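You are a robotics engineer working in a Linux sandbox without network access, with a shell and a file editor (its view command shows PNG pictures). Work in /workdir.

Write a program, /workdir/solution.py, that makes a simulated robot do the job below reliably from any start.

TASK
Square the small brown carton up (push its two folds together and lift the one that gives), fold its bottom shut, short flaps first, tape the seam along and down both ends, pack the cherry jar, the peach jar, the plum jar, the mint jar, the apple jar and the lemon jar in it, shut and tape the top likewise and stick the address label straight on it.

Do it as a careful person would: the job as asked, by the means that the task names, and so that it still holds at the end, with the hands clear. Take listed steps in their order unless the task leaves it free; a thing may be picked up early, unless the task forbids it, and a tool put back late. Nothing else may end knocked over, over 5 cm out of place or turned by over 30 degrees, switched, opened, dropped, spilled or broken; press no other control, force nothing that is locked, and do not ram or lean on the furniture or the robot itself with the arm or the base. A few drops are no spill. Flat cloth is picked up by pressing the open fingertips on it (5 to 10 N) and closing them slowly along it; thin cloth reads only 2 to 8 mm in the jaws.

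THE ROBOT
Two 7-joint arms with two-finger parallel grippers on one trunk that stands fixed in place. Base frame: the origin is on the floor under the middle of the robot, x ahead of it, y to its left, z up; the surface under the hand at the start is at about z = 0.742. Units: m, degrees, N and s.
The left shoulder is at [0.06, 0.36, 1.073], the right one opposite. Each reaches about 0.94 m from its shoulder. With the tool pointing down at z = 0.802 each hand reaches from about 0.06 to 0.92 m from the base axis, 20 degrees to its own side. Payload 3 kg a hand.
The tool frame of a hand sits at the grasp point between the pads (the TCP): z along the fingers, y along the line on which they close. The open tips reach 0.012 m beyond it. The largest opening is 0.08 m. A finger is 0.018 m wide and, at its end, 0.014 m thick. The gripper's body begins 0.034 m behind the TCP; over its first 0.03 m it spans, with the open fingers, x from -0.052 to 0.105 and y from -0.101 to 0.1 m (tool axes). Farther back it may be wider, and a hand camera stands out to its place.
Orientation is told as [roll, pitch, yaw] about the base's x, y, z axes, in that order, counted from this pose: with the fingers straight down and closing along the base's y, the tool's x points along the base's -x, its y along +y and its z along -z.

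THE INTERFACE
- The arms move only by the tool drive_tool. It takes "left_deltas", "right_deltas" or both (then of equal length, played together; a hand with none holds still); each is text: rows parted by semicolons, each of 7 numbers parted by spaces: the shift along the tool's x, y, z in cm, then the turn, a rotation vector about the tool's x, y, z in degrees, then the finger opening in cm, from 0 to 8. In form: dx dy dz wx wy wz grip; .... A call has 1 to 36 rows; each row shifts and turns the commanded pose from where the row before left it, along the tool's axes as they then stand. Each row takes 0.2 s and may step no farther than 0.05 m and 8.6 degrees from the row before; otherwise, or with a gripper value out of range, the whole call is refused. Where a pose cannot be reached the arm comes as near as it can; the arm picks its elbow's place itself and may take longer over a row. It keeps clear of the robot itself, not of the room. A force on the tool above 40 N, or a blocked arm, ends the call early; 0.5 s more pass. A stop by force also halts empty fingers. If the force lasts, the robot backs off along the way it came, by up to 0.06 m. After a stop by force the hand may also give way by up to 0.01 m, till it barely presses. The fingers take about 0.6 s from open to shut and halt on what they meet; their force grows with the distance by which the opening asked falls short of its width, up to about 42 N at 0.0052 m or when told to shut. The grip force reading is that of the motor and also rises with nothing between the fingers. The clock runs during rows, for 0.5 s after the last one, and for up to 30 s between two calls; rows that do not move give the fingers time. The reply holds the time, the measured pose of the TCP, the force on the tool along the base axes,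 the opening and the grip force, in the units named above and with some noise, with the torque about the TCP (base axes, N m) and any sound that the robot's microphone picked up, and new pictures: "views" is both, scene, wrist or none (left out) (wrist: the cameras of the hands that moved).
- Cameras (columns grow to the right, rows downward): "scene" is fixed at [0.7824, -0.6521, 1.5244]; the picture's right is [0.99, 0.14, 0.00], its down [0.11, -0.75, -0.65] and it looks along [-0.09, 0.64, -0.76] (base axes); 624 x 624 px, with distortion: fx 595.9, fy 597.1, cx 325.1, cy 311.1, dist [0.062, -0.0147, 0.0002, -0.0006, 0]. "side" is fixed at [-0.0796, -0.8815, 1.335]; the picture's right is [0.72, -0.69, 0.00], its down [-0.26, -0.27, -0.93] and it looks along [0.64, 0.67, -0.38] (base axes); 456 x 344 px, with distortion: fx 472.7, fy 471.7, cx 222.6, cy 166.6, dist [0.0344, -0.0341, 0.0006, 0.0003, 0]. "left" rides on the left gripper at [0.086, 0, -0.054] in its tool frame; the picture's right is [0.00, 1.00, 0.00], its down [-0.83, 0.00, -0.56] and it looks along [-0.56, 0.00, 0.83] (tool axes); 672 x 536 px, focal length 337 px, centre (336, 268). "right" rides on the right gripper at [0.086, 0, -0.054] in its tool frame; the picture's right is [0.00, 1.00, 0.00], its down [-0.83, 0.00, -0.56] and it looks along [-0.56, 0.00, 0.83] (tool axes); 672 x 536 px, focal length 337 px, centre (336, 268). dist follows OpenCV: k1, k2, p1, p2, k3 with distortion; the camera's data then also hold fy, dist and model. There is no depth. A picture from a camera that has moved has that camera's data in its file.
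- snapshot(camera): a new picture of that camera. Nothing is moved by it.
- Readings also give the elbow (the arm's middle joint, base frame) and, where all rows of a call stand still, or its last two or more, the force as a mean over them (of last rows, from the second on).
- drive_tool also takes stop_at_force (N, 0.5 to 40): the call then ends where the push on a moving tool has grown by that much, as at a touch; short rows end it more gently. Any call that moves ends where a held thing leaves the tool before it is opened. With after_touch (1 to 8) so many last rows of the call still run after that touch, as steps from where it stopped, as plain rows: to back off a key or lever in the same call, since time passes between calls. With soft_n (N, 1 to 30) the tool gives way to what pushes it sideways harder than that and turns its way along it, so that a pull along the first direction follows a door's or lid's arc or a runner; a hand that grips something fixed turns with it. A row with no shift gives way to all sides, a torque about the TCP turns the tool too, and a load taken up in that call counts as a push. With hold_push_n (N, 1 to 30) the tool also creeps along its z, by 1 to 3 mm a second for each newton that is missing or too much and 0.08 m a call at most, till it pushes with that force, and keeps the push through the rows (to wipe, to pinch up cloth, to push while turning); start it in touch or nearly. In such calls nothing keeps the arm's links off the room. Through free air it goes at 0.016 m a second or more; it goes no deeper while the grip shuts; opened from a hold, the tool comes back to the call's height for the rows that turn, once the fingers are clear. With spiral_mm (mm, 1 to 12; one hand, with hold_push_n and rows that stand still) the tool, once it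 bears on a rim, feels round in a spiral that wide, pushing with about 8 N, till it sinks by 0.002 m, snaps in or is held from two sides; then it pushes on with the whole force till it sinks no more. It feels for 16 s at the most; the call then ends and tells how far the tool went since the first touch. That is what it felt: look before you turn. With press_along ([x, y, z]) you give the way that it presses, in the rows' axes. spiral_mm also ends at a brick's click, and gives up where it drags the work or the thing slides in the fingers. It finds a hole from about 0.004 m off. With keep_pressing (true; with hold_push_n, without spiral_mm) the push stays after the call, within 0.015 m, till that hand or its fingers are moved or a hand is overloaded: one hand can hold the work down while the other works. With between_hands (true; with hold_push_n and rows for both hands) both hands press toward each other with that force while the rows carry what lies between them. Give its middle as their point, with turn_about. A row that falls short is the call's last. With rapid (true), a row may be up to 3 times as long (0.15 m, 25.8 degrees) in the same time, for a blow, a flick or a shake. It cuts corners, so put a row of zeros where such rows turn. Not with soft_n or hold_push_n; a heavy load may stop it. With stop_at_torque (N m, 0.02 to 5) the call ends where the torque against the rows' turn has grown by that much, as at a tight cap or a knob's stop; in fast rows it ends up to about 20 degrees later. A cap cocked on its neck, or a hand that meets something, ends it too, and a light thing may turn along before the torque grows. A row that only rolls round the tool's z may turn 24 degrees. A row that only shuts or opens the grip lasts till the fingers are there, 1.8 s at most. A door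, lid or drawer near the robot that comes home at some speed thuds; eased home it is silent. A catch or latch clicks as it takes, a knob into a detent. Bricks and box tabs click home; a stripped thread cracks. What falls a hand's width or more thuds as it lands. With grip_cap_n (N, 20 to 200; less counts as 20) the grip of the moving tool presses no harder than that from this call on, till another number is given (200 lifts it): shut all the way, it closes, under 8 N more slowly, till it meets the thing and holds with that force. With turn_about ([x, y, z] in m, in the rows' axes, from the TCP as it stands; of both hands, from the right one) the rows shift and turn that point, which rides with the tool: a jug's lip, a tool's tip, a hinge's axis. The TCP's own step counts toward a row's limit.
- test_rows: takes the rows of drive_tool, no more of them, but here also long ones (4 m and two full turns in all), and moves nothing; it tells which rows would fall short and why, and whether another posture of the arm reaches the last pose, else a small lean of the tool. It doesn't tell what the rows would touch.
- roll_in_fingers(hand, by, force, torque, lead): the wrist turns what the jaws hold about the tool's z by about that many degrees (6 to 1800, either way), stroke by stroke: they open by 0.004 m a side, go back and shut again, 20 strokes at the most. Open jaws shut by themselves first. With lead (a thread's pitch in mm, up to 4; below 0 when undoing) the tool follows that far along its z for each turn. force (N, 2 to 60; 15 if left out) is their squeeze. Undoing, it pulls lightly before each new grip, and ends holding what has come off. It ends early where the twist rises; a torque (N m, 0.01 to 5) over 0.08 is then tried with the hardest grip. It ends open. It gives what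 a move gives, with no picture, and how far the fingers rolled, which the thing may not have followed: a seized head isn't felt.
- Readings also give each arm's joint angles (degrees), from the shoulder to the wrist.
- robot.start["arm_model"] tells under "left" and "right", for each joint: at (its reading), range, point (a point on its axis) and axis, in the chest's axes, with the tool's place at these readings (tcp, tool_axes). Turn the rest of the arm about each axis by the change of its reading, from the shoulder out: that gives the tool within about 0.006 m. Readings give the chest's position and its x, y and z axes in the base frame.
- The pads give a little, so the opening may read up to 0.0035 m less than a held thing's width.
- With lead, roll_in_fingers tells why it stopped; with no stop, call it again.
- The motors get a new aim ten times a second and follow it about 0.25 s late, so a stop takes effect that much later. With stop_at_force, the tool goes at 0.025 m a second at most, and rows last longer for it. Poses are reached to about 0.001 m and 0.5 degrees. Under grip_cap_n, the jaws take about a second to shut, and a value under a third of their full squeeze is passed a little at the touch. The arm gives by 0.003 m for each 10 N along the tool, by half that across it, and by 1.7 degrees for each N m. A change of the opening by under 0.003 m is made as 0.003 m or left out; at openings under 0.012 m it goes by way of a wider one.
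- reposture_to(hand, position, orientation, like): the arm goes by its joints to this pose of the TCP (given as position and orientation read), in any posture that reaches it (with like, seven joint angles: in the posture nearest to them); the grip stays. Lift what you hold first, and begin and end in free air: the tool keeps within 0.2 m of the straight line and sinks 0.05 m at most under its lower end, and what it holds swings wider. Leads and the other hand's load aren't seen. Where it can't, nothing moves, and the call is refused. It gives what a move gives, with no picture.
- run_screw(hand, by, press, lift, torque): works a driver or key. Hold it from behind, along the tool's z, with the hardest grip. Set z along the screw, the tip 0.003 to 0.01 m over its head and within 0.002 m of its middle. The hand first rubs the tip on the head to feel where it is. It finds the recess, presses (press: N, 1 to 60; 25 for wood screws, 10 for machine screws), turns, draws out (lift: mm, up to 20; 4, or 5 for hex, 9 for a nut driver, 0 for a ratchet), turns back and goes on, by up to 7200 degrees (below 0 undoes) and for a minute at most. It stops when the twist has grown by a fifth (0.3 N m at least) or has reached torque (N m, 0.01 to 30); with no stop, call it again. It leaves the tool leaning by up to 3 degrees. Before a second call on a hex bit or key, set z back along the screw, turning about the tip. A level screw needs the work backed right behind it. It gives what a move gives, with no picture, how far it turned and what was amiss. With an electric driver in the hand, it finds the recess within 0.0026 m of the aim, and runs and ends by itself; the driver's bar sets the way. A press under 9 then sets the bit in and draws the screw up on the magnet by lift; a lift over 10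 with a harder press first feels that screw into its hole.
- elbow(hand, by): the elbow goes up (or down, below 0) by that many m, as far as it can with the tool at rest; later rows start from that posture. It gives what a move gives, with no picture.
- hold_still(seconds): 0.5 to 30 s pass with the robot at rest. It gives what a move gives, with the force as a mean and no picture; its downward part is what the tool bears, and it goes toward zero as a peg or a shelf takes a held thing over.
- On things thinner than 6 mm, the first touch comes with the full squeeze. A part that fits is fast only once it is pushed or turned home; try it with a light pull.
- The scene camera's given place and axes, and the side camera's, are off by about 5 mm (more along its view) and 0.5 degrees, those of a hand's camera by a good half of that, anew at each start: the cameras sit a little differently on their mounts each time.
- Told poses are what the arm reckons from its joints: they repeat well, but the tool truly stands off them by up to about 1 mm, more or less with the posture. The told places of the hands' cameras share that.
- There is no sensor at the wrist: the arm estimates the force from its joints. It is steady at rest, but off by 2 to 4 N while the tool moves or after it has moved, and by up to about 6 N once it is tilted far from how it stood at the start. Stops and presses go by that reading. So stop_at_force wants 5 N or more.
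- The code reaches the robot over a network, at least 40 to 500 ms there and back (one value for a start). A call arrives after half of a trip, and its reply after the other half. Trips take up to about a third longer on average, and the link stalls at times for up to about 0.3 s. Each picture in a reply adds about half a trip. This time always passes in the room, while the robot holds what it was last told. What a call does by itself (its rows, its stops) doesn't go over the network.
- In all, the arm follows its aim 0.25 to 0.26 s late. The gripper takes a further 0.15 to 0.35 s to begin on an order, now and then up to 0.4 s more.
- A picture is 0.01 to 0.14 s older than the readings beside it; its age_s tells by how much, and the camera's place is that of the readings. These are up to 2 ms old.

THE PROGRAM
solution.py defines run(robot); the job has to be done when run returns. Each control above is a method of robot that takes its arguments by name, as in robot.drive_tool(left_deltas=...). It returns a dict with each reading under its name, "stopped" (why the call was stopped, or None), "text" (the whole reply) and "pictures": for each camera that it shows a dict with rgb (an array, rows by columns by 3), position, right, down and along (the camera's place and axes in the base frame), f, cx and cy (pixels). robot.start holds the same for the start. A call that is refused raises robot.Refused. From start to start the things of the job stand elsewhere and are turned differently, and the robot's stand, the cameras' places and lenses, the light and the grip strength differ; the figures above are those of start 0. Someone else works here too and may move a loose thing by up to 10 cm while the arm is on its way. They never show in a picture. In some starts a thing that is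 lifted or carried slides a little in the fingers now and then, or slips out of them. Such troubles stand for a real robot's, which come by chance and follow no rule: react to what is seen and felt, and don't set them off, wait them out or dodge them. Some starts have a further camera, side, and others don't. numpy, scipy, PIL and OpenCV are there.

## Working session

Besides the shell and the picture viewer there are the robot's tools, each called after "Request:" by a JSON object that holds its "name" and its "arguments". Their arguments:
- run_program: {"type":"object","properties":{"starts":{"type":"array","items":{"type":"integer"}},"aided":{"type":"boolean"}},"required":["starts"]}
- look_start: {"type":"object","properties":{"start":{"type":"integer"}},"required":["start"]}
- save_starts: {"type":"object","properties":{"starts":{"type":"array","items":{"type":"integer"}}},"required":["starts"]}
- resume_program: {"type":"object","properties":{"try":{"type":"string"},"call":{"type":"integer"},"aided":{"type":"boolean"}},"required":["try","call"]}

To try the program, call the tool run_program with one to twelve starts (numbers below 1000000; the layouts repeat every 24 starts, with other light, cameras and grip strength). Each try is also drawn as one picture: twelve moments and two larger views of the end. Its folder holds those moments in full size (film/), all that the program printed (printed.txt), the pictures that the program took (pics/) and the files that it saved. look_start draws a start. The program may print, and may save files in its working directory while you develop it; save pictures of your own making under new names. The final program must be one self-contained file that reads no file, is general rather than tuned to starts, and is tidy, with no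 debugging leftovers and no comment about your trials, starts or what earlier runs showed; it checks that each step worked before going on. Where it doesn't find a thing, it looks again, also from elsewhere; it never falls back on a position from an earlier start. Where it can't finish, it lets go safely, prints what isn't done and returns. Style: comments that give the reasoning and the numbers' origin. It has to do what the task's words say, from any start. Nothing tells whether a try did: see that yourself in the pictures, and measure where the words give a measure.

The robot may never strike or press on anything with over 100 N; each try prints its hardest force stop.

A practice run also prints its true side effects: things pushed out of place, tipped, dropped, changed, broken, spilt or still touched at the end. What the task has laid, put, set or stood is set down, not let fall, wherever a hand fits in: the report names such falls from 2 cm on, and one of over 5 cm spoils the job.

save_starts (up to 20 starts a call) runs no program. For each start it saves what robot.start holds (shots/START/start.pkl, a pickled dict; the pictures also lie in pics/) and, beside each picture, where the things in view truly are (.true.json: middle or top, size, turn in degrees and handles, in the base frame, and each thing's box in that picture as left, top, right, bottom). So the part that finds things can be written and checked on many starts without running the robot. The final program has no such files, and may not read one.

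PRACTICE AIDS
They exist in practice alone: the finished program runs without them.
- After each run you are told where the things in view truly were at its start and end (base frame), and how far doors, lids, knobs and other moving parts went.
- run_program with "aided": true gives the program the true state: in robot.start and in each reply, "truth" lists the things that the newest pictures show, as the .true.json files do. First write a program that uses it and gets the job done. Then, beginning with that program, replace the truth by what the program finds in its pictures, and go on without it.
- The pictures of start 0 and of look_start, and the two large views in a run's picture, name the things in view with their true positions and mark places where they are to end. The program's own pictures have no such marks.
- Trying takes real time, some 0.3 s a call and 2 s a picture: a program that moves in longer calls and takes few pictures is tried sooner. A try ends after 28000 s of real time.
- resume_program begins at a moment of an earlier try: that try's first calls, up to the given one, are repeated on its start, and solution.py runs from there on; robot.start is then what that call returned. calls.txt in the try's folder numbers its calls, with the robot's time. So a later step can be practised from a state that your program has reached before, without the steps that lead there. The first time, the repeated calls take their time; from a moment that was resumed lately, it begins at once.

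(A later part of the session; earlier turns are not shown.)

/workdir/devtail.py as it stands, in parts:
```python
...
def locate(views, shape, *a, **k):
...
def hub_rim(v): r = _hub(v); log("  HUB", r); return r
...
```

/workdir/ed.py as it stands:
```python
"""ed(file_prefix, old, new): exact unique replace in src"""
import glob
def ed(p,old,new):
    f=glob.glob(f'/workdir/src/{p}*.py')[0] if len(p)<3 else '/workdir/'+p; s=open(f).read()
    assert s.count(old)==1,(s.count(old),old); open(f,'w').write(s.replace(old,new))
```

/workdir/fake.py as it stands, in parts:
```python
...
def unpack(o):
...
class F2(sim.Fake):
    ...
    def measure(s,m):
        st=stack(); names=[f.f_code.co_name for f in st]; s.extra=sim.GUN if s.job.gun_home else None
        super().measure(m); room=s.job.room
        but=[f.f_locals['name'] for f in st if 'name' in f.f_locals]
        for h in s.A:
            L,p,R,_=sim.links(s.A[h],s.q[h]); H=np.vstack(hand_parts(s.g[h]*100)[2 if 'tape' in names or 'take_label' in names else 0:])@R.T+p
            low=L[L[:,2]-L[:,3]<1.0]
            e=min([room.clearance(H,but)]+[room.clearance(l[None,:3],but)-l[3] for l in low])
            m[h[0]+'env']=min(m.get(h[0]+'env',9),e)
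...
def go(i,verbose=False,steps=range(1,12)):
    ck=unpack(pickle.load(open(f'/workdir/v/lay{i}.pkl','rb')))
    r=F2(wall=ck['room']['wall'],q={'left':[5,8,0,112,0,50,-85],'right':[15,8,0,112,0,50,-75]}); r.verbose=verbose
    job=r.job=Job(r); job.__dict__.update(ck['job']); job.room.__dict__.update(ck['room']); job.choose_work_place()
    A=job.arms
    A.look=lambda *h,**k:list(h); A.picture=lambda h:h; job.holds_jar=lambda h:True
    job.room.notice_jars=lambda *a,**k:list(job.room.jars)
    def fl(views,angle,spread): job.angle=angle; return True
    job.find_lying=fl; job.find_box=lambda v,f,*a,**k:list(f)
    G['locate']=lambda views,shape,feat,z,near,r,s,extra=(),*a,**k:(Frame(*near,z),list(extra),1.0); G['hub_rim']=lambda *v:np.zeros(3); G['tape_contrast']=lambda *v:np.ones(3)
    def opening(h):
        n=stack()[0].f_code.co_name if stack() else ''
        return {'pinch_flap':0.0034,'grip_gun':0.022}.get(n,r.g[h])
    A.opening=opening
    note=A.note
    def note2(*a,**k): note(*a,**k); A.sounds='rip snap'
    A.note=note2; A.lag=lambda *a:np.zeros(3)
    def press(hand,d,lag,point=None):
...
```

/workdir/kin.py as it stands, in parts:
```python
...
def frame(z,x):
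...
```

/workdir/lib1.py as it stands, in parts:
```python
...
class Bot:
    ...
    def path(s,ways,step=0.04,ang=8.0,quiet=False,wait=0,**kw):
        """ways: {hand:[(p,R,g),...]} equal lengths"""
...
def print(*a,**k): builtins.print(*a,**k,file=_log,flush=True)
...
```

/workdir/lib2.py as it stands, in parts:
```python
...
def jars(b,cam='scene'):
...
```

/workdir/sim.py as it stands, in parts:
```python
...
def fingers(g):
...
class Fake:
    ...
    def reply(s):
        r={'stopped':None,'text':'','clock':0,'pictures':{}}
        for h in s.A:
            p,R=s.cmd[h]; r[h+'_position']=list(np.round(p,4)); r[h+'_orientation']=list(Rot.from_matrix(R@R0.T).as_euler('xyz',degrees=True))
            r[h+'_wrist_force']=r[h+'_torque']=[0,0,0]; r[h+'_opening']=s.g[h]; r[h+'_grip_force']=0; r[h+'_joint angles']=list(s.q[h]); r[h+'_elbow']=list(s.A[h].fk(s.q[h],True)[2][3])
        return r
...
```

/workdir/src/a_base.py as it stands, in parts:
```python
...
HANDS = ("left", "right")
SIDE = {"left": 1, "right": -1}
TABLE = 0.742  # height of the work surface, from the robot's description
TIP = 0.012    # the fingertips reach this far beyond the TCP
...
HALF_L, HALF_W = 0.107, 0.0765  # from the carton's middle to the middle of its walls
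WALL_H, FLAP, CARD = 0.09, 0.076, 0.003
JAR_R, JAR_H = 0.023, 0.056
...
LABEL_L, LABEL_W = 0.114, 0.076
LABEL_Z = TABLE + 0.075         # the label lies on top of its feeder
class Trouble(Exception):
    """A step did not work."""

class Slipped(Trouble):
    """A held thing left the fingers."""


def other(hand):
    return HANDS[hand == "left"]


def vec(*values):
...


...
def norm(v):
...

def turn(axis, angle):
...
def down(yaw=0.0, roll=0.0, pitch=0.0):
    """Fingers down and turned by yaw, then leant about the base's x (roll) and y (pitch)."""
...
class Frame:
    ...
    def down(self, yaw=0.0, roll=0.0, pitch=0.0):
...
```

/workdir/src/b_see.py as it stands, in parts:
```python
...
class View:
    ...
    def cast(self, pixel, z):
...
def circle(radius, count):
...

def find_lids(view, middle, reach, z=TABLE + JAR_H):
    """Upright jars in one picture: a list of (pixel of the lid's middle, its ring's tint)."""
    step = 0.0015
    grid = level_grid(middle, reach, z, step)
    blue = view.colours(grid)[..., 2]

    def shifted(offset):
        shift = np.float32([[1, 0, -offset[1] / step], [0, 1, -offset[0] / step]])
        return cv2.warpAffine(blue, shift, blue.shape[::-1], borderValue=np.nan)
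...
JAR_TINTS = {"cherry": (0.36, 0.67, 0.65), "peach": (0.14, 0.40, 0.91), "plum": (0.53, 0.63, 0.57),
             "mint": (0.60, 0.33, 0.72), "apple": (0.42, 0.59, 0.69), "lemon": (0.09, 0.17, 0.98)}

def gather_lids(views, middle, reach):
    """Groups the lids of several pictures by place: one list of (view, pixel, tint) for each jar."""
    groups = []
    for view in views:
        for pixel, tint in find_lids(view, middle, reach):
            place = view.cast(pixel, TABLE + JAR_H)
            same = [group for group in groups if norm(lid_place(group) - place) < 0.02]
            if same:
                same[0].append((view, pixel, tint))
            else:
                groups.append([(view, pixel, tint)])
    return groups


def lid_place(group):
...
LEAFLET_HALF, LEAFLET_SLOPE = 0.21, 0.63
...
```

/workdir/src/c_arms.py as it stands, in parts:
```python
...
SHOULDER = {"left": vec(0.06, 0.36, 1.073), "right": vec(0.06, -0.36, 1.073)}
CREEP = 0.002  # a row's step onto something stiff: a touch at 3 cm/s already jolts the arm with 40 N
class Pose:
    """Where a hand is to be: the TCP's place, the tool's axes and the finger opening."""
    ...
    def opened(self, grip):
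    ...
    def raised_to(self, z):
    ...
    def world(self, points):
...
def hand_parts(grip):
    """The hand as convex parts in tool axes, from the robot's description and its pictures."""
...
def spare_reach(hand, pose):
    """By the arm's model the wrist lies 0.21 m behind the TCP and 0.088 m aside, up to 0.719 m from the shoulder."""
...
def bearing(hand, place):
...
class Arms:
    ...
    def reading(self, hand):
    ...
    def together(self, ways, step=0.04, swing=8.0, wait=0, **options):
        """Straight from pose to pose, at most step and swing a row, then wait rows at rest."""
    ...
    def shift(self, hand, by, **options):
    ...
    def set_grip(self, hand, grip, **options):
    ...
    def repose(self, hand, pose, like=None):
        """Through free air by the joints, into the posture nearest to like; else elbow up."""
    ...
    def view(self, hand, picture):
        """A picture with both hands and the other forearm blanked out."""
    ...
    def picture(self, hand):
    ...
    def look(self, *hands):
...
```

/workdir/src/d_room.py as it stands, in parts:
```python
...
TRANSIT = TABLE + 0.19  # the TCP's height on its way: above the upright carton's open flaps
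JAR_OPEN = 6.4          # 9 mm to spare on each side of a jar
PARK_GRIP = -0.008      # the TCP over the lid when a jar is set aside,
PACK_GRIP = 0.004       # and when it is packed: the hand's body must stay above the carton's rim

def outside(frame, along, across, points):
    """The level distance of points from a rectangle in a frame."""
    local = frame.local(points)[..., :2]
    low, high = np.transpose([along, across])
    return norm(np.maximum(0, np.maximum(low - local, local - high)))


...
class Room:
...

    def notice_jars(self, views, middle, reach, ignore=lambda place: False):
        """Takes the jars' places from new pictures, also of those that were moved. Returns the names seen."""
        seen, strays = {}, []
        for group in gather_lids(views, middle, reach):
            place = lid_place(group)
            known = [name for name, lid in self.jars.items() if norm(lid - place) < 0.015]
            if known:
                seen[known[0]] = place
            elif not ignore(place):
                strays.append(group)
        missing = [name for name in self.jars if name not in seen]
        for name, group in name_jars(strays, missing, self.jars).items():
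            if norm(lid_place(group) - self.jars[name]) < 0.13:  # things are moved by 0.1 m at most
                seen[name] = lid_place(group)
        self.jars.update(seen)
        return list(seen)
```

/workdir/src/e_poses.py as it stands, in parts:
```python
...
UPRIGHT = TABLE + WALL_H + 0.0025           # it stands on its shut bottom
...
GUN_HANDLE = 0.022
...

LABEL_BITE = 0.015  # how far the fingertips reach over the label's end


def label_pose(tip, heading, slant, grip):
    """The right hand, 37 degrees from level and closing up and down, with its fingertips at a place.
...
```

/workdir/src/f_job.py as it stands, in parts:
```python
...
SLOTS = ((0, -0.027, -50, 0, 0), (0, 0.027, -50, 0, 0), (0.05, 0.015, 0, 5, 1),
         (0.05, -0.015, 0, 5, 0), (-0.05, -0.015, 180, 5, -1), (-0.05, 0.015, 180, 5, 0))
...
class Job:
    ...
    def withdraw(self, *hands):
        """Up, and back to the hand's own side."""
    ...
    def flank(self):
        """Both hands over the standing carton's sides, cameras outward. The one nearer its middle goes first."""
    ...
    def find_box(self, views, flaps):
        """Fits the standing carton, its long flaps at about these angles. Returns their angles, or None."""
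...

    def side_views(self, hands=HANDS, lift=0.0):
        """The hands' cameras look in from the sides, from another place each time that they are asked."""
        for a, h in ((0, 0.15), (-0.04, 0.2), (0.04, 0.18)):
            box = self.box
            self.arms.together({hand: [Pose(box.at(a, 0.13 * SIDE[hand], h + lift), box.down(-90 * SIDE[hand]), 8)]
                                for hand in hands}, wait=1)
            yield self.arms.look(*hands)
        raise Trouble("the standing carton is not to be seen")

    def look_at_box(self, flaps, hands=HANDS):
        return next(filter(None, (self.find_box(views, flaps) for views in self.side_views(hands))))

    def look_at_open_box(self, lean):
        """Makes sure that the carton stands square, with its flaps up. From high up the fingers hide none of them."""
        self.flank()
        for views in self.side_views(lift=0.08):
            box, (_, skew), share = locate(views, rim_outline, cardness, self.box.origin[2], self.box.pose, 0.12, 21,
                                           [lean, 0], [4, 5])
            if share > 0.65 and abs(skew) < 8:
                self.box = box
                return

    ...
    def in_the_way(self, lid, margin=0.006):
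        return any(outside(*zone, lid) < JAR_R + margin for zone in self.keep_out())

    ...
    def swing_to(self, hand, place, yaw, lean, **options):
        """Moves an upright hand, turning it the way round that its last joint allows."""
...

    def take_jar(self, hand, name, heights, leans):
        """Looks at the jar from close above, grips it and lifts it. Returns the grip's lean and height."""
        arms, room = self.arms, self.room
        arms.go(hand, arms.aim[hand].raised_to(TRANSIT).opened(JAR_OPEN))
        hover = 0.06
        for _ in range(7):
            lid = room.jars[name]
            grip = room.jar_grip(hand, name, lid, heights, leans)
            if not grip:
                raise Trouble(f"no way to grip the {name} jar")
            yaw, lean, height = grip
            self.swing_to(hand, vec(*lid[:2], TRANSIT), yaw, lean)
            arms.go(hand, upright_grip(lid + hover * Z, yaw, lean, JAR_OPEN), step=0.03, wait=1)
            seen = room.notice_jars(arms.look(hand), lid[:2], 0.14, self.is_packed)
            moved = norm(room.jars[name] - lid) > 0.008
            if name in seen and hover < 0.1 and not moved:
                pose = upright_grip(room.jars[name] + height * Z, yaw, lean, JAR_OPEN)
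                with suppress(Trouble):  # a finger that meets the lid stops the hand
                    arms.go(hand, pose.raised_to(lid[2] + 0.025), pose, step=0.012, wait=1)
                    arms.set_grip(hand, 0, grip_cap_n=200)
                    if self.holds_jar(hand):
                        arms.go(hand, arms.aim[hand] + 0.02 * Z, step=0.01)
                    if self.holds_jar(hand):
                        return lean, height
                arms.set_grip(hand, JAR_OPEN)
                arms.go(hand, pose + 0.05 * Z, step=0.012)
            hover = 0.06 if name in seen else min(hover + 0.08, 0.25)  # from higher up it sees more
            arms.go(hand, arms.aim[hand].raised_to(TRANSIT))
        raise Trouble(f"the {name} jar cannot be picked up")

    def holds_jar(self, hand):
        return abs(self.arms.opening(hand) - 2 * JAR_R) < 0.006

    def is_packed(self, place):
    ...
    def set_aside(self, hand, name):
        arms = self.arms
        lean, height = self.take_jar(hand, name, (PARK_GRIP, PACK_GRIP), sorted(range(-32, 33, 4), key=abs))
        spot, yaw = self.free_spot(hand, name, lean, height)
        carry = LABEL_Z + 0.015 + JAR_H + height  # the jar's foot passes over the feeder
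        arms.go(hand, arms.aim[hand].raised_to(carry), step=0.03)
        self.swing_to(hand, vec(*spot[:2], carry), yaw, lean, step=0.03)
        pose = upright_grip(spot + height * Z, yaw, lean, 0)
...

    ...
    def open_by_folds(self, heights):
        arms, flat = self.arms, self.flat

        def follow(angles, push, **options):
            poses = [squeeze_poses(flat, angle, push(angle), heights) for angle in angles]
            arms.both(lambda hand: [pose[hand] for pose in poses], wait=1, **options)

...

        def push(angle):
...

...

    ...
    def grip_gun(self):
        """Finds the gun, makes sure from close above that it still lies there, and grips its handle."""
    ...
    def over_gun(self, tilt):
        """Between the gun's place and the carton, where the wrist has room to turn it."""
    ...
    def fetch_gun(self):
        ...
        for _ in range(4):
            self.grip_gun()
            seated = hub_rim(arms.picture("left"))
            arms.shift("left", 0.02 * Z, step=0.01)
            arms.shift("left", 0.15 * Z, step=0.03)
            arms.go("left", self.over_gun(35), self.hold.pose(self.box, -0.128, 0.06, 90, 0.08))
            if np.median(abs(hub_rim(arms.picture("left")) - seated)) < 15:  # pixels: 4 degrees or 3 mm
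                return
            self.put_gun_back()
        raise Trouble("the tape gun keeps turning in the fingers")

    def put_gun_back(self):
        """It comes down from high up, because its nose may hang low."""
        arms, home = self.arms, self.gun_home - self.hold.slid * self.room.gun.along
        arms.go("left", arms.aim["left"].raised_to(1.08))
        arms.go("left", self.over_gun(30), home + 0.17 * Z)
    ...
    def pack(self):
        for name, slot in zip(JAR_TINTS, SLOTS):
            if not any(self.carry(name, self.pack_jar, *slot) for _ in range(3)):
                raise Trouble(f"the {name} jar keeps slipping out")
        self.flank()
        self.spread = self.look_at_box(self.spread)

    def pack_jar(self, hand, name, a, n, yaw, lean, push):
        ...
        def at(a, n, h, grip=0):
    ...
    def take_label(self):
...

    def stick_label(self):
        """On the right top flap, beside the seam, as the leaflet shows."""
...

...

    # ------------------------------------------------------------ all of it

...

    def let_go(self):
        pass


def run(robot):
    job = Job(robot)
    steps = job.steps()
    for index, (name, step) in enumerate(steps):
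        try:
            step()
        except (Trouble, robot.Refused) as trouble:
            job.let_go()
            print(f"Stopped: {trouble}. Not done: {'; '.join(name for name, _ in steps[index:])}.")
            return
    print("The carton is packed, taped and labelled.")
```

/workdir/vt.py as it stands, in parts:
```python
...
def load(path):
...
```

```bash
cd /workdir && python3 - <<'E'
from ed import ed
ed('a','''class Slipped(Trouble):
    """A held thing left the fingers."""
''','''class Slipped(Trouble):
    """A held thing left the fingers."""


class Cramped(Trouble):
    """There is no room for the hand round a jar."""
''')
s=open('src/d_room.py').read()
i=s.index('def outside('); j=s.index('    def notice_jars')
s=s[:i]+'''def outside(points, frame, *ranges):
    """The distance of points from a rectangle (ranges of a and n) or a box (also of h) in a frame."""
    local = frame.local(points)[..., :len(ranges)]
    low, high = np.transpose(ranges)
    return norm(np.maximum(0, np.maximum(low - local, local - high)))


def upright_grip(place, yaw, lean, grip):
    """Leaning about the line on which the fingers close keeps the pads upright on a jar."""
    return Pose(place, turn(Z, yaw) @ down(pitch=-lean), grip)


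class Room:
    """The things on the table as last seen, and the room that they leave for the hands."""

    def __init__(self):
        self.jars = {}      # the middles of the lids, for the jars that are yet to be packed
        self.gun = self.label = self.leaflet = None
        self.carton = None  # while it stands open, with its long flaps spread
        self.front = self.right = self.wall = None

    def roofs(self):
        """What a jar can stand under: the label's free end and the spread flaps, whose last 15 mm give way."""
        roofs = [(self.label, (-LABEL_L / 2, 0), (-LABEL_W / 2, LABEL_W / 2), 0.001)]
        return roofs + [(self.carton, (-HALF_L, HALF_L), (-0.14, 0.14), 0.01)] * bool(self.carton)

    def clearance(self, points, but=(), floor=-1.0):
        """The least distance from points to all that stands there. Roofs count as solid down to floor below them."""
        blocks = [(self.gun, (-0.06, 0.06), (-0.012, 0.012), (-1, 0.018)),
                  (self.gun, (0.06, 0.25), (-0.05, 0.08), (-1, 0.028)),
                  (self.label, (-0.033, 0.086), (-0.06, 0.06), (-1, 0))]  # its feeder
        blocks += [(self.carton, (-0.11, 0.11), (-0.08, 0.08), (-1, FLAP))] * bool(self.carton)
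        blocks += [(*roof, (floor, top)) for *roof, top in self.roofs()]
        a, n, h = self.leaflet.local(points).T
        ahead = np.maximum(LEAFLET_SLOPE * h - a, 0) / np.hypot(1, LEAFLET_SLOPE)
        gaps = [self.wall - points[:, 1], np.hypot(ahead, np.maximum(abs(n) - LEAFLET_HALF, 0))]
        gaps += [outside(points, *block) for block in blocks]
        gaps += [np.hypot(np.maximum(norm((points - lid)[:, :2]) - JAR_R, 0), np.maximum(points[:, 2] - lid[2], 0))
                 for name, lid in self.jars.items() if name not in but]
        return np.min(gaps)

    def room_for(self, pose, but=(), floor=-1.0):
        return self.clearance(pose.world(np.vstack(hand_parts(pose.grip))), but, floor)

    def in_carton(self, place):
        return bool(self.carton) and outside(place, self.carton, (-HALF_L, HALF_L), (-HALF_W, HALF_W)) == 0

    def room_on_way(self, name, lid, pose, way_out):
        """For a hand that comes down way_out from a jar, slides in round it, and leaves with it by the same way."""
        if any(outside(lid + way_out, *roof) < JAR_R + 0.002 for *roof, _ in self.roofs()):
            return 0.0
        gaps = [self.room_for(pose + way_out, [name])]
        for share in (0, 1 / 3, 2 / 3) if way_out.any() else ():
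            jar = lid + circle(JAR_R, 12) + (share + 1 / 3) * way_out - 0.01 * Z
            gaps += [self.room_for(pose + share * way_out, [name], -0.012), self.clearance(jar, [name], -0.012)]
        return min(gaps)

    def jar_grip(self, hand, name, lid, heights, leans, slide=0.0):
        """The handiest way to stand round a jar, as (yaw, lean, height, way out), or None."""
        if self.in_carton(lid):  # it slipped in there: the hand fits in as it does for packing
            a, n, _ = self.carton.local(lid)
            yaw = self.carton.heading + (-50 if abs(a) < 0.02 else 0 if a > 0 else 180)
            return (yaw, leans[0], PACK_GRIP + CARD, 0 * Z) if abs(a) < 0.058 and abs(n) < 0.035 else None
        best, best_score = None, -np.inf
        for height, lean, twist in product(heights, leans, np.arange(-105, 196, 7.5)):  # as the last joint allows
            # Beyond 12 mm more room is of no use; then the least twist and lean and the deepest grip win.
            cost = 2e-5 * abs(twist) + 1e-4 * abs(lean) + 0.2 * height
            if 0.012 - cost < best_score:
                continue
            yaw = bearing(hand, lid) - SIDE[hand] * twist
            pose, way_out = upright_grip(lid + height * Z, yaw, lean, JAR_OPEN), slide * turn(Z, yaw) @ X
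            # Close to the robot a hand that leans would line up with its forearm, where the wrist is singular.
            singular = norm((pose.world(-0.21 * Z) - SHOULDER[hand])[:2]) < 0.45 + 0.004 * abs(lean)
            spare = min(spare_reach(hand, each) for each in (pose, pose + way_out, pose.raised_to(TRANSIT) + way_out))
            if spare > 0.007 and not singular:
                free = min(self.room_on_way(name, lid, pose, way_out), spare / 2, 0.012)
                if free > 0.003 and free - cost > best_score:
                    best, best_score = (yaw, lean, height, way_out), free - cost
        return best

'''+s[j:]
open('src/d_room.py','w').write(s)
ed('f','outside(*zone, lid)','outside(lid, *zone)')
s=open('src/f_job.py').read()
i=s.index('    def take_jar'); j=s.index('    def holds_jar')
s=s[:i]+'''    def take_jar(self, hand, name, heights, leans):
        """Looks at the jar from close above, grips it and lifts it. Returns the grip's lean and height."""
        arms, room = self.arms, self.room
        arms.go(hand, arms.aim[hand].raised_to(TRANSIT).opened(JAR_OPEN))
        hover = 0.06
        for _ in range(8):
            lid = room.jars[name]
            slides = (0, 0.02, -0.02, 0.04, -0.04, 0.06, -0.06)  # from under a roof it is drawn out level
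            grip = next(filter(None, (room.jar_grip(hand, name, lid, heights, leans, slide) for slide in slides)), None)
            if not grip:
                raise Cramped(f"no way to grip the {name} jar")
            yaw, lean, height, way_out = grip
            self.swing_to(hand, vec(*lid[:2], TRANSIT) + way_out, yaw, lean)
            arms.go(hand, upright_grip(lid + hover * Z + way_out, yaw, lean, JAR_OPEN), step=0.03, wait=1)
            seen = room.notice_jars(arms.look(hand), lid[:2], 0.14, self.is_packed)
            moved = norm(room.jars[name] - lid) > 0.008
            if name in seen and hover < 0.1 and not moved:
                pose = upright_grip(room.jars[name] + height * Z, yaw, lean, JAR_OPEN)
                with suppress(Trouble):  # a finger that meets the lid stops the hand
                    arms.go(hand, pose.raised_to(lid[2] + 0.025) + way_out, pose + way_out, pose, step=0.012, wait=1)
                    arms.set_grip(hand, 0, grip_cap_n=200)
                    if self.holds_jar(hand):
                        drawn = pose.opened(0) + 0.003 * Z
                        arms.go(hand, drawn, drawn + way_out, drawn + way_out + 0.017 * Z, step=0.01)
                    if self.holds_jar(hand):
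                        return lean, height
                arms.set_grip(hand, JAR_OPEN)
                arms.go(hand, (pose + way_out).raised_to(arms.aim[hand].place[2]), pose + way_out + 0.05 * Z, step=0.012)
            hover = 0.06 if name in seen else min(hover + 0.08, 0.25)  # from higher up it sees more
            arms.go(hand, arms.aim[hand].raised_to(TRANSIT))
        raise Trouble(f"the {name} jar cannot be picked up")

'''+s[j:]
open('src/f_job.py','w').write(s)
ed('f','sorted(range(-32, 33, 4), key=abs))','sorted(range(-44, 45, 4), key=abs))')
ed('f','''        carry = LABEL_Z + 0.015 + JAR_H + height  # the jar's foot passes over the feeder
''','''        # The jar's foot passes over the feeder, or over the spread flaps.
        carry = (UPRIGHT + 0.03 if self.room.carton else LABEL_Z + 0.015) + JAR_H + height
''')
ed('f','''        for name, slot in zip(JAR_TINTS, SLOTS):
            if not any(self.carry(name, self.pack_jar, *slot) for _ in range(3)):
                raise Trouble(f"the {name} jar keeps slipping out")
        self.flank()
        self.spread = self.look_at_box(self.spread)
''','''        self.room.carton = self.box
        for name, slot in zip(JAR_TINTS, SLOTS):
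            for _ in range(4):
                try:
                    if self.carry(name, self.pack_jar, *slot):
                        break
                except Cramped:  # it was moved to where only a leaning hand gets it
                    self.carry(name, self.set_aside)
            else:
                raise Trouble(f"the {name} jar does not get into the carton")
        self.flank()
        views = []
        for pair in self.side_views("not all the jars are seen to stand in the carton"):
            views += pair
            self.spread = self.find_box(pair, self.spread) or self.spread
            lids = gather_lids(views, self.box.origin[:2], 0.13, TABLE + 1.5 * CARD + JAR_H)
            if sum(self.room.in_carton(lid_place(group)) for group in lids) >= len(SLOTS):
                return
''')
ed('f','''    def side_views(self, hands=HANDS, lift=0.0):''','''    def side_views(self, failure, hands=HANDS, lift=0.0):''')
ed('f','''        raise Trouble("the standing carton is not to be seen")

    def look_at_box(self, flaps, hands=HANDS):
        return next(filter(None, (self.find_box(views, flaps) for views in self.side_views(hands))))
''','''        raise Trouble(failure)

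    def look_at_box(self, flaps, hands=HANDS):
        fits = (self.find_box(views, flaps) for views in self.side_views("the standing carton is not to be seen", hands))
        return next(filter(None, fits))
''')
ed('f','self.side_views(lift=0.08)','self.side_views("the carton is not seen to stand open and square", lift=0.08)')
ed('b','''def gather_lids(views, middle, reach):''','''def gather_lids(views, middle, reach, z=TABLE + JAR_H):''')
ed('b','''        for pixel, tint in find_lids(view, middle, reach):
            place = view.cast(pixel, TABLE + JAR_H)
''','''        for pixel, tint in find_lids(view, middle, reach, z):
            place = view.cast(pixel, TABLE + JAR_H)
''')
ed('b','def find_lids(view, middle, reach, z=TABLE + JAR_H):','def find_lids(view, middle, reach, z):')
# gun slip
ed('f','''            self.grip_gun()
            seated = hub_rim(arms.picture("left"))
            arms.shift("left", 0.02 * Z, step=0.01)
            arms.shift("left", 0.15 * Z, step=0.03)
            arms.go("left", self.over_gun(35), self.hold.pose(self.box, -0.128, 0.06, 90, 0.08))
            if np.median(abs(hub_rim(arms.picture("left")) - seated)) < 15:  # pixels: 4 degrees or 3 mm
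                return
            self.put_gun_back()
        raise Trouble("the tape gun keeps turning in the fingers")
''','''            self.grip_gun()
            seated = hub_rim(arms.picture("left"))
            try:
                arms.shift("left", 0.02 * Z, step=0.01)
                arms.shift("left", 0.15 * Z, step=0.03)
                arms.go("left", self.over_gun(35), self.hold.pose(self.box, -0.128, 0.06, 90, 0.08))
                if np.median(abs(hub_rim(arms.picture("left")) - seated)) < 15:  # pixels: 4 degrees or 3 mm
                    return
                self.put_gun_back()
            except Slipped:
                self.gun_home = None
                arms.go("left", arms.aim["left"].opened(8).raised_to(1.0))
        raise Trouble("the tape gun does not stay in the fingers")
''')
# label
s=open('src/f_job.py').read()
i=s.index('    def stick_label'); j=s.index('    # ------------------------------------------------------------ all of it')
s=s[:i]+'''    def lay_label(self, slant):
        arms, box, free = self.arms, self.box, LABEL_L - LABEL_BITE

        def laying(h, back=0.0, grip=0):
            """The label hangs at 46 degrees. Its far end lands first, and the hand sinks round that end."""
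            chord = free - np.interp(h, [0.018, 0.05], [0.0025, 0.0005])
            a = LABEL_L / 2 - np.sqrt(chord ** 2 - min(h, 0.07) ** 2)
            return label_pose(box.at(a - back, LABEL_N, CARD / 2 + h), box.heading, slant, grip)

        arms.go("right", laying(0.13), laying(0.09), step=0.03, wait=2)
        arms.go("right", *map(laying, (0.07, 0.06, 0.05, 0.04, 0.03, 0.024, 0.019)), step=0.006, wait=1)
        # The glue holds on to the lower finger, which is therefore drawn out slowly, along the label.
        arms.set_grip("right", 1.2)
        arms.go("right", laying(0.019, 0.035, 1.2), step=0.004, wait=1)
        arms.go("right", label_pose(box.at(-0.12, LABEL_N, 0.14), box.heading, slant, 1.2))

    def dab_label(self):
        """From the middle outward, with about 10 N. Rubbing would drag the carton along."""
        arms, box = self.arms, self.box

        def dabbing(a, h, grip):
            return Pose(box.at(a, LABEL_N, CARD / 2 + TIP + h), box.down(), grip)

        heights = (0.012, *np.arange(0.005, -0.004, -CREEP), -0.003, -0.003, 0.012, 0.012)
        arms.repose("right", dabbing(0, 0.15, 0))
        for grip in (0, 4):
            arms.go("right", dabbing(0, 0.02, grip), wait=2)
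            arms.go("right", *[dabbing(0.016 * place, h, grip) for place in (0, 1, 2, 3, -1, -2, -3) for h in heights])
        arms.shift("right", 0.1 * Z)

    def stick_label(self):
        """A label that is not on the carton afterwards may have stayed on its feeder, and is looked for there."""
        for _ in range(3):
            self.withdraw("left")
            with suppress(Slipped):
                self.lay_label(self.take_label())
                self.dab_label()
            self.arms.go("right", self.arms.aim["right"].raised_to(0.98).opened(8))
            self.flank()
            self.look_at_box((90, 90))
            label, _, share = locate(self.arms.look(*HANDS), label_outline, whiteness, UPRIGHT + CARD / 2,
                                     (*self.box.at(0, LABEL_N)[:2], self.box.heading), 0.04, 21)
            if share > 0.5:
                self.withdraw(*HANDS)
                if abs(label.heading - self.box.heading) > 5:
                    raise Trouble("the label does not lie straight")
                return
        raise Trouble("the label does not get onto the carton")

'''+s[j:]
open('src/f_job.py','w').write(s)
ed('e','''LABEL_BITE = 0.015  # how far the fingertips reach over the label's end
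''','''LABEL_BITE = 0.015  # how far the fingertips reach over the label's end
LABEL_N = -0.034    # it goes on the right top flap, beside the seam, as the leaflet shows
''')
ed('f','''    def let_go(self):
        pass
''','''    def let_go(self):
        """Lays the gun back, lowers whatever else is held till it bears on something, and takes the hands away."""
        arms, failures = self.arms, (Trouble, self.arms.robot.Refused)
        for hand in HANDS:
            arms.aim[hand] = arms.reading(hand).opened(arms.aim[hand].grip)
        with suppress(*failures):
            if self.gun_home and arms.opening("left") > GUN_HANDLE / 2:
                arms.shift("left", 0.01 * arms.aim["left"].axes @ -self.hold.roller / norm(self.hold.roller), step=0.005)
                self.put_gun_back()
        holding = [hand for hand in HANDS if arms.aim[hand].grip == 0 and arms.opening(hand) > 0.0015]
        with suppress(*failures):
            if holding:
                drop = min(arms.aim[hand].place[2] for hand in holding) - TABLE - 0.03
                arms.together({hand: [arms.aim[hand] - drop * Z] for hand in holding}, step=0.01, stop_at_force=6)
        for hand in HANDS:
            with suppress(*failures):
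                arms.set_grip(hand, min(100 * arms.opening(hand) + 1.2, 8))
                arms.go(hand, arms.aim[hand].raised_to(1.05), step=0.015)
''')
# retry of the first flap pinch
ed('f','''        arms, flat = self.arms, self.flat
        self.withdraw("right")
        # The upper wall's bottom flap is pinched in line with the carton's balance point.
''','''        arms, flat = self.arms, self.flat
        self.withdraw("right")
        # The upper wall's bottom flap is pinched in line with the carton's balance point.
''')
E
sed -i "s/r\[h+'_grip_force'\]=0/r[h+'_grip_force']=23/" sim.py
sed -i "s/G\['hub_rim'\]=/G['gather_lids']=lambda *a:[0]*6; G['lid_place']=lambda g:job.box.origin; G['hub_rim']=/" fake.py
(time ./fk) 2>&1 | grep real; grep -v "^LAYOUT\|parked" /tmp/f.txt | sed -E 's/ [lr]\[.*//; s/-?[0-9]+( |$)/N /g' | sort | uniq -c | sort -rn | head -30
```

```text
real	3m26.486s
    504   pack_jar:N r renv N 
    504   pack_jar:N l lenv N 
    168   dab_label:N r renv N 
    138   grip_gun:N l lenv N 
    120   lay_label:N r renv N 
    120   fold_shut:N r renv N 
     94   put_gun_back:N l lenv N 
     72   roll:N l lenv N 
     72   fold_shut:N l lenv N 
     48   pin_carton:N r renv N 
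     48   fold_shut:N lr lenv N renv N 
     48   fold_long_flap:N r renv N 
     48   fold_long_flap:N l lenv N 
     24   taped:N r renv N 
     24   stand_bottom_up:N lr arms N 
     24   dab_label:N r REPOST renv N 
     12   stand_bottom_up:N r arms N 
     12   pinch_flap:N r arms N 
      6   grip_gun:N l llim N lenv N 
      5   fetch_gun:N l lenv N 
      4   fetch_gun:N l llim N 
      2   put_gun_back:N l llim N lenv N 
      2   grip_gun:N l llim N 
      2    grip plum (12, -0.008) yaw N free 0.N 
      1   put_gun_back:N l llim N 
      1   open_by_folds:N lr arms N 
      1   flank:N r REPOST renv N 
      1    grip plum (24, -0.008) yaw N free 0.N 
      1    grip mint (24, 0.004) yaw N free 0.N 
      1    grip mint (20, 0.004) yaw N free 0.N 
```

```bash
cd /workdir && python3 - <<'E'
from ed import ed
ed('f','''            if sum(self.room.in_carton(lid_place(group)) for group in lids) >= len(SLOTS):
                return
''','''            if sum(self.room.in_carton(lid_place(group)) for group in lids) >= len(SLOTS):
                self.room.carton = None
                return
''')
ed('f','''                arms.shift("left", 0.01 * arms.aim["left"].axes @ -self.hold.roller / norm(self.hold.roller), step=0.005)
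''','''                arms.shift("left", -0.1 * arms.aim["left"].axes @ self.hold.roller, step=0.005)  # 2 cm off the carton
''')
E
sed -i "s/e=min(\[room.clearance(H,but)\]+\[room.clearance(l\[None,:3\],but)-l\[3\] for l in low\])/cc,room.carton=room.carton,None; e=min([room.clearance(H,but)]+[room.clearance(l[None,:3],but)-l[3] for l in low]); room.carton=cc/" fake.py
grep "LAYOUT\|llim\|open_by_folds\|TROUBLE\|FAIL\|grip \|Error" /tmp/f.txt | grep -B1 -v LAYOUT | grep -v "^--" | cut -c1-150 | head -50
```

```text
LAYOUT 0 work [ 0.613  0.02  20.   ] flat [ 0.71  -0.031 -0.016] wall 0.537 gun [0.669 0.314 8.761] label [ 0.759 -0.396 -0.129]
   grip lemon (20, -0.008) yaw 4 free 0.0111
LAYOUT 1 work [ 0.613  0.03  20.   ] flat [ 0.658  0.096 13.249] wall 0.684 gun [0.71  0.482 6.594] label [ 0.76  -0.247 -0.168]
   grip lemon (32, 0.004) yaw 7 free 0.0103
LAYOUT 3 work [ 0.613  0.02  20.   ] flat [ 0.688  0.009 -7.443] wall 0.588 gun [ 0.739  0.408 -3.576] label [ 0.729 -0.343 -5.28 ]
   grip apple (-40, -0.008) yaw 191 free 0.0208
LAYOUT 5 work [ 0.613  0.02  20.   ] flat [ 0.687 -0.045 12.438] wall 0.535 gun [0.757 0.335 5.804] label [ 0.782 -0.393 -1.461]
   grip plum (12, -0.008) yaw -11 free 0.0197
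LAYOUT 6 work [ 0.613  0.04  20.   ] flat [ 0.661  0.104 14.671] wall 0.687 gun [ 0.683  0.505 12.558] label [ 0.736 -0.233  6.584]
   grip mint (20, -0.008) yaw -9 free 0.0073
LAYOUT 7 work [ 0.613  0.02  20.   ] flat [ 0.732  0.115 -9.239] wall 0.690 gun [0.733 0.478 0.907] label [ 0.766 -0.25   2.627]
   grip lemon (-16, -0.008) yaw 175 free 0.0161
   grip mint (24, 0.004) yaw -19 free 0.0035
LAYOUT 12 work [ 0.614  0.07  20.   ] flat [  0.693   0.082 -17.754] wall 0.690 gun [ 0.709  0.486 16.007] label [ 0.74  -0.209 -3.136]
   grip apple (-32, 0.004) yaw 209 free 0.0086
  open_by_folds:1191 lr arms 6 l[6,53,-2,86,2,41,-104] r[32,46,2,77,11,46,45]
LAYOUT 13 work [ 0.612  0.02  20.   ] flat [ 0.715 -0.039 11.142] wall 0.537 gun [ 0.754  0.311 -2.66 ] label [  0.846  -0.38  -12.237]
   grip plum (12, -0.008) yaw -63 free 0.0103
LAYOUT 14 work [ 0.612  0.05  20.   ] flat [ 0.648  0.123 10.023] wall 0.686 gun [ 0.699  0.489 -4.017] label [ 0.744 -0.229 -4.787]
   grip lemon (28, 0.004) yaw -10 free 0.0053
LAYOUT 18 work [ 0.614  0.03  20.   ] flat [0.712 0.119 0.244] wall 0.690 gun [0.669 0.466 9.226] label [ 0.761 -0.247 -0.168]
   grip mint (20, 0.004) yaw -10 free 0.0063
LAYOUT 19 work [ 0.612  0.02  20.   ] flat [ 0.654  0.005 -3.163] wall 0.589 gun [ 0.702  0.419 -6.857] label [ 0.891 -0.333 25.715]
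   grip plum (24, -0.008) yaw -30 free 0.0131
LAYOUT 22 work [ 0.614  0.02  20.   ] flat [ 0.716  0.021 -0.893] wall 0.586 gun [  0.666   0.415 -12.936] label [ 0.842 -0.287 -6.245]
  grip_gun:1343 l llim 3 l[-9,33,5,115,8,16,-205]
  grip_gun:1345 l llim 3 lenv 0 l[-9,43,6,112,8,10,-206]
  grip_gun:1346 l llim 3 lenv 0 l[-10,43,6,112,8,9,-206]
  grip_gun:1347 l llim 3 lenv 0 l[-10,43,6,112,8,9,-206]
  fetch_gun:1365 l llim 3 l[-9,41,6,113,8,11,-206]
  fetch_gun:1366 l llim 3 l[-9,22,5,116,7,26,-203]
  grip_gun:1343 l llim 3 l[-9,33,5,115,8,16,-205]
  grip_gun:1345 l llim 3 lenv 0 l[-9,43,6,112,8,10,-206]
  grip_gun:1346 l llim 3 lenv 0 l[-10,43,6,112,8,9,-206]
  grip_gun:1347 l llim 3 lenv 0 l[-10,43,6,112,8,9,-206]
  fetch_gun:1365 l llim 3 l[-9,41,6,113,8,11,-206]
  fetch_gun:1366 l llim 3 l[-9,22,5,116,7,26,-203]
  put_gun_back:1381 l llim 4 l[-11,40,7,114,5,10,-204]
  put_gun_back:1382 l llim 4 lenv 0 l[-11,43,7,113,5,8,-204]
  put_gun_back:1383 l llim 4 lenv 0 l[-11,43,7,113,5,8,-204]
```

```bash
cd /workdir && cat > v/t21.py <<'E'
import sys,time; sys.path.insert(0,'/workdir')
import fake
from fake import *
ck=unpack(pickle.load(open('/workdir/v/lay21.pkl','rb')))
room=Room(); room.__dict__.update(ck['room']); room.jars['mint']=vec(0.697,-0.214,0.798)
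t=time.time()
for s in (0,.02,-.02,.04,-.04): print(s,room.jar_grip('right','mint',room.jars['mint'],(PARK_GRIP,PACK_GRIP),sorted(range(-44,45,4),key=abs),s),round(time.time()-t,1))
E
python3 v/t21.py; python3 fake.py 21 3 | cut -c1-150; LETGO=1 ./mk 11
```

```text
0 None 0.2
0.02 (np.float64(170.4091890385362), -20, -0.008, array([-0.01972046,  0.00333221,  0.        ])) 0.6
-0.02 (np.float64(-9.590810961463806), 20, -0.008, array([-0.01972046,  0.00333221,  0.        ])) 0.9
0.04 (np.float64(170.4091890385362), -12, -0.008, array([-0.03944091,  0.00666442,  0.        ])) 3.6
-0.04 (np.float64(-9.590810961463806), 12, -0.008, array([-0.03944091,  0.00666442,  0.        ])) 6.2
LAYOUT 21 work [ 0.612  0.03  20.   ] flat [ 0.709  0.119 -0.049] wall 0.688 gun [0.668 0.465 9.089] label [ 0.759 -0.245  0.053]
   parked ch 0.62,0.34>0.59,0.51 pe 0.73,0.36>0.59,0.58 pl 0.81,0.36>0.66,0.54 mi 0.62,-0.15>0.80,-0.12 le 0.73,-0.11>0.59,-0.29
  stand_bottom_up:1242 lr arms 6 l[35,1,-6,137,40,42,17] r[20,40,3,75,20,80,-7]
  grip_gun:1345 l lenv 0 l[-10,44,0,110,0,9,-181]
  grip_gun:1346 l lenv 0 l[-10,44,0,110,0,9,-181]
  grip_gun:1347 l lenv 0 l[-10,44,0,110,0,9,-181]
  fetch_gun:1365 l lenv 0 l[-10,42,0,111,0,11,-181]
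  put_gun_back:1382 l lenv 0 l[-12,44,2,111,-4,8,-178]
  put_gun_back:1383 l lenv 0 l[-12,44,2,111,-4,8,-178]
  grip_gun:1345 l lenv 0 l[-10,44,0,110,0,9,-181]
  grip_gun:1346 l lenv 0 l[-10,44,0,110,0,9,-181]
  grip_gun:1347 l lenv 0 l[-10,44,0,110,0,9,-181]
  put_gun_back:1382 l lenv 0 l[-10,44,1,111,-1,8,-180]
  put_gun_back:1383 l lenv 0 l[-10,44,1,111,-1,8,-180]
LAYOUT 3 work [ 0.613  0.02  20.   ] flat [ 0.688  0.009 -7.443] wall 0.588 gun [ 0.739  0.408 -3.576] label [ 0.729 -0.343 -5.28 ]
   grip apple (-40, -0.008) yaw 191 free 0.0208
   parked ch 0.60,0.29>0.59,0.30 pe 0.72,0.24>0.59,0.37 mi 0.64,-0.23>0.59,-0.23 ap 0.93,-0.31>0.59,-0.30
  stand_bottom_up:1239 r arms 7 r[24,20,3,107,15,68,-3]
  pinch_flap:1256 r arms 7 r[24,20,3,107,15,68,-3]
  stand_bottom_up:1242 lr arms 6 l[42,2,-11,136,41,42,17] r[19,40,3,76,20,80,-8]
  grip_gun:1345 l lenv 0 l[-5,51,2,94,2,18,-190]
  grip_gun:1346 l lenv 0 l[-5,52,2,93,2,18,-190]
  grip_gun:1347 l lenv 0 l[-5,52,2,93,2,18,-190]
  put_gun_back:1382 l lenv 0 l[-8,51,4,95,-3,17,-187]
  put_gun_back:1383 l lenv 0 l[-8,51,4,95,-3,17,-187]
  grip_gun:1345 l lenv 0 l[-5,51,2,94,2,18,-190]
  grip_gun:1346 l lenv 0 l[-5,52,2,93,2,18,-190]
  grip_gun:1347 l lenv 0 l[-5,52,2,93,2,18,-190]
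  put_gun_back:1382 l lenv 0 l[-7,51,3,95,0,17,-189]
  put_gun_back:1383 l lenv 0 l[-7,51,3,95,0,17,-189]
```

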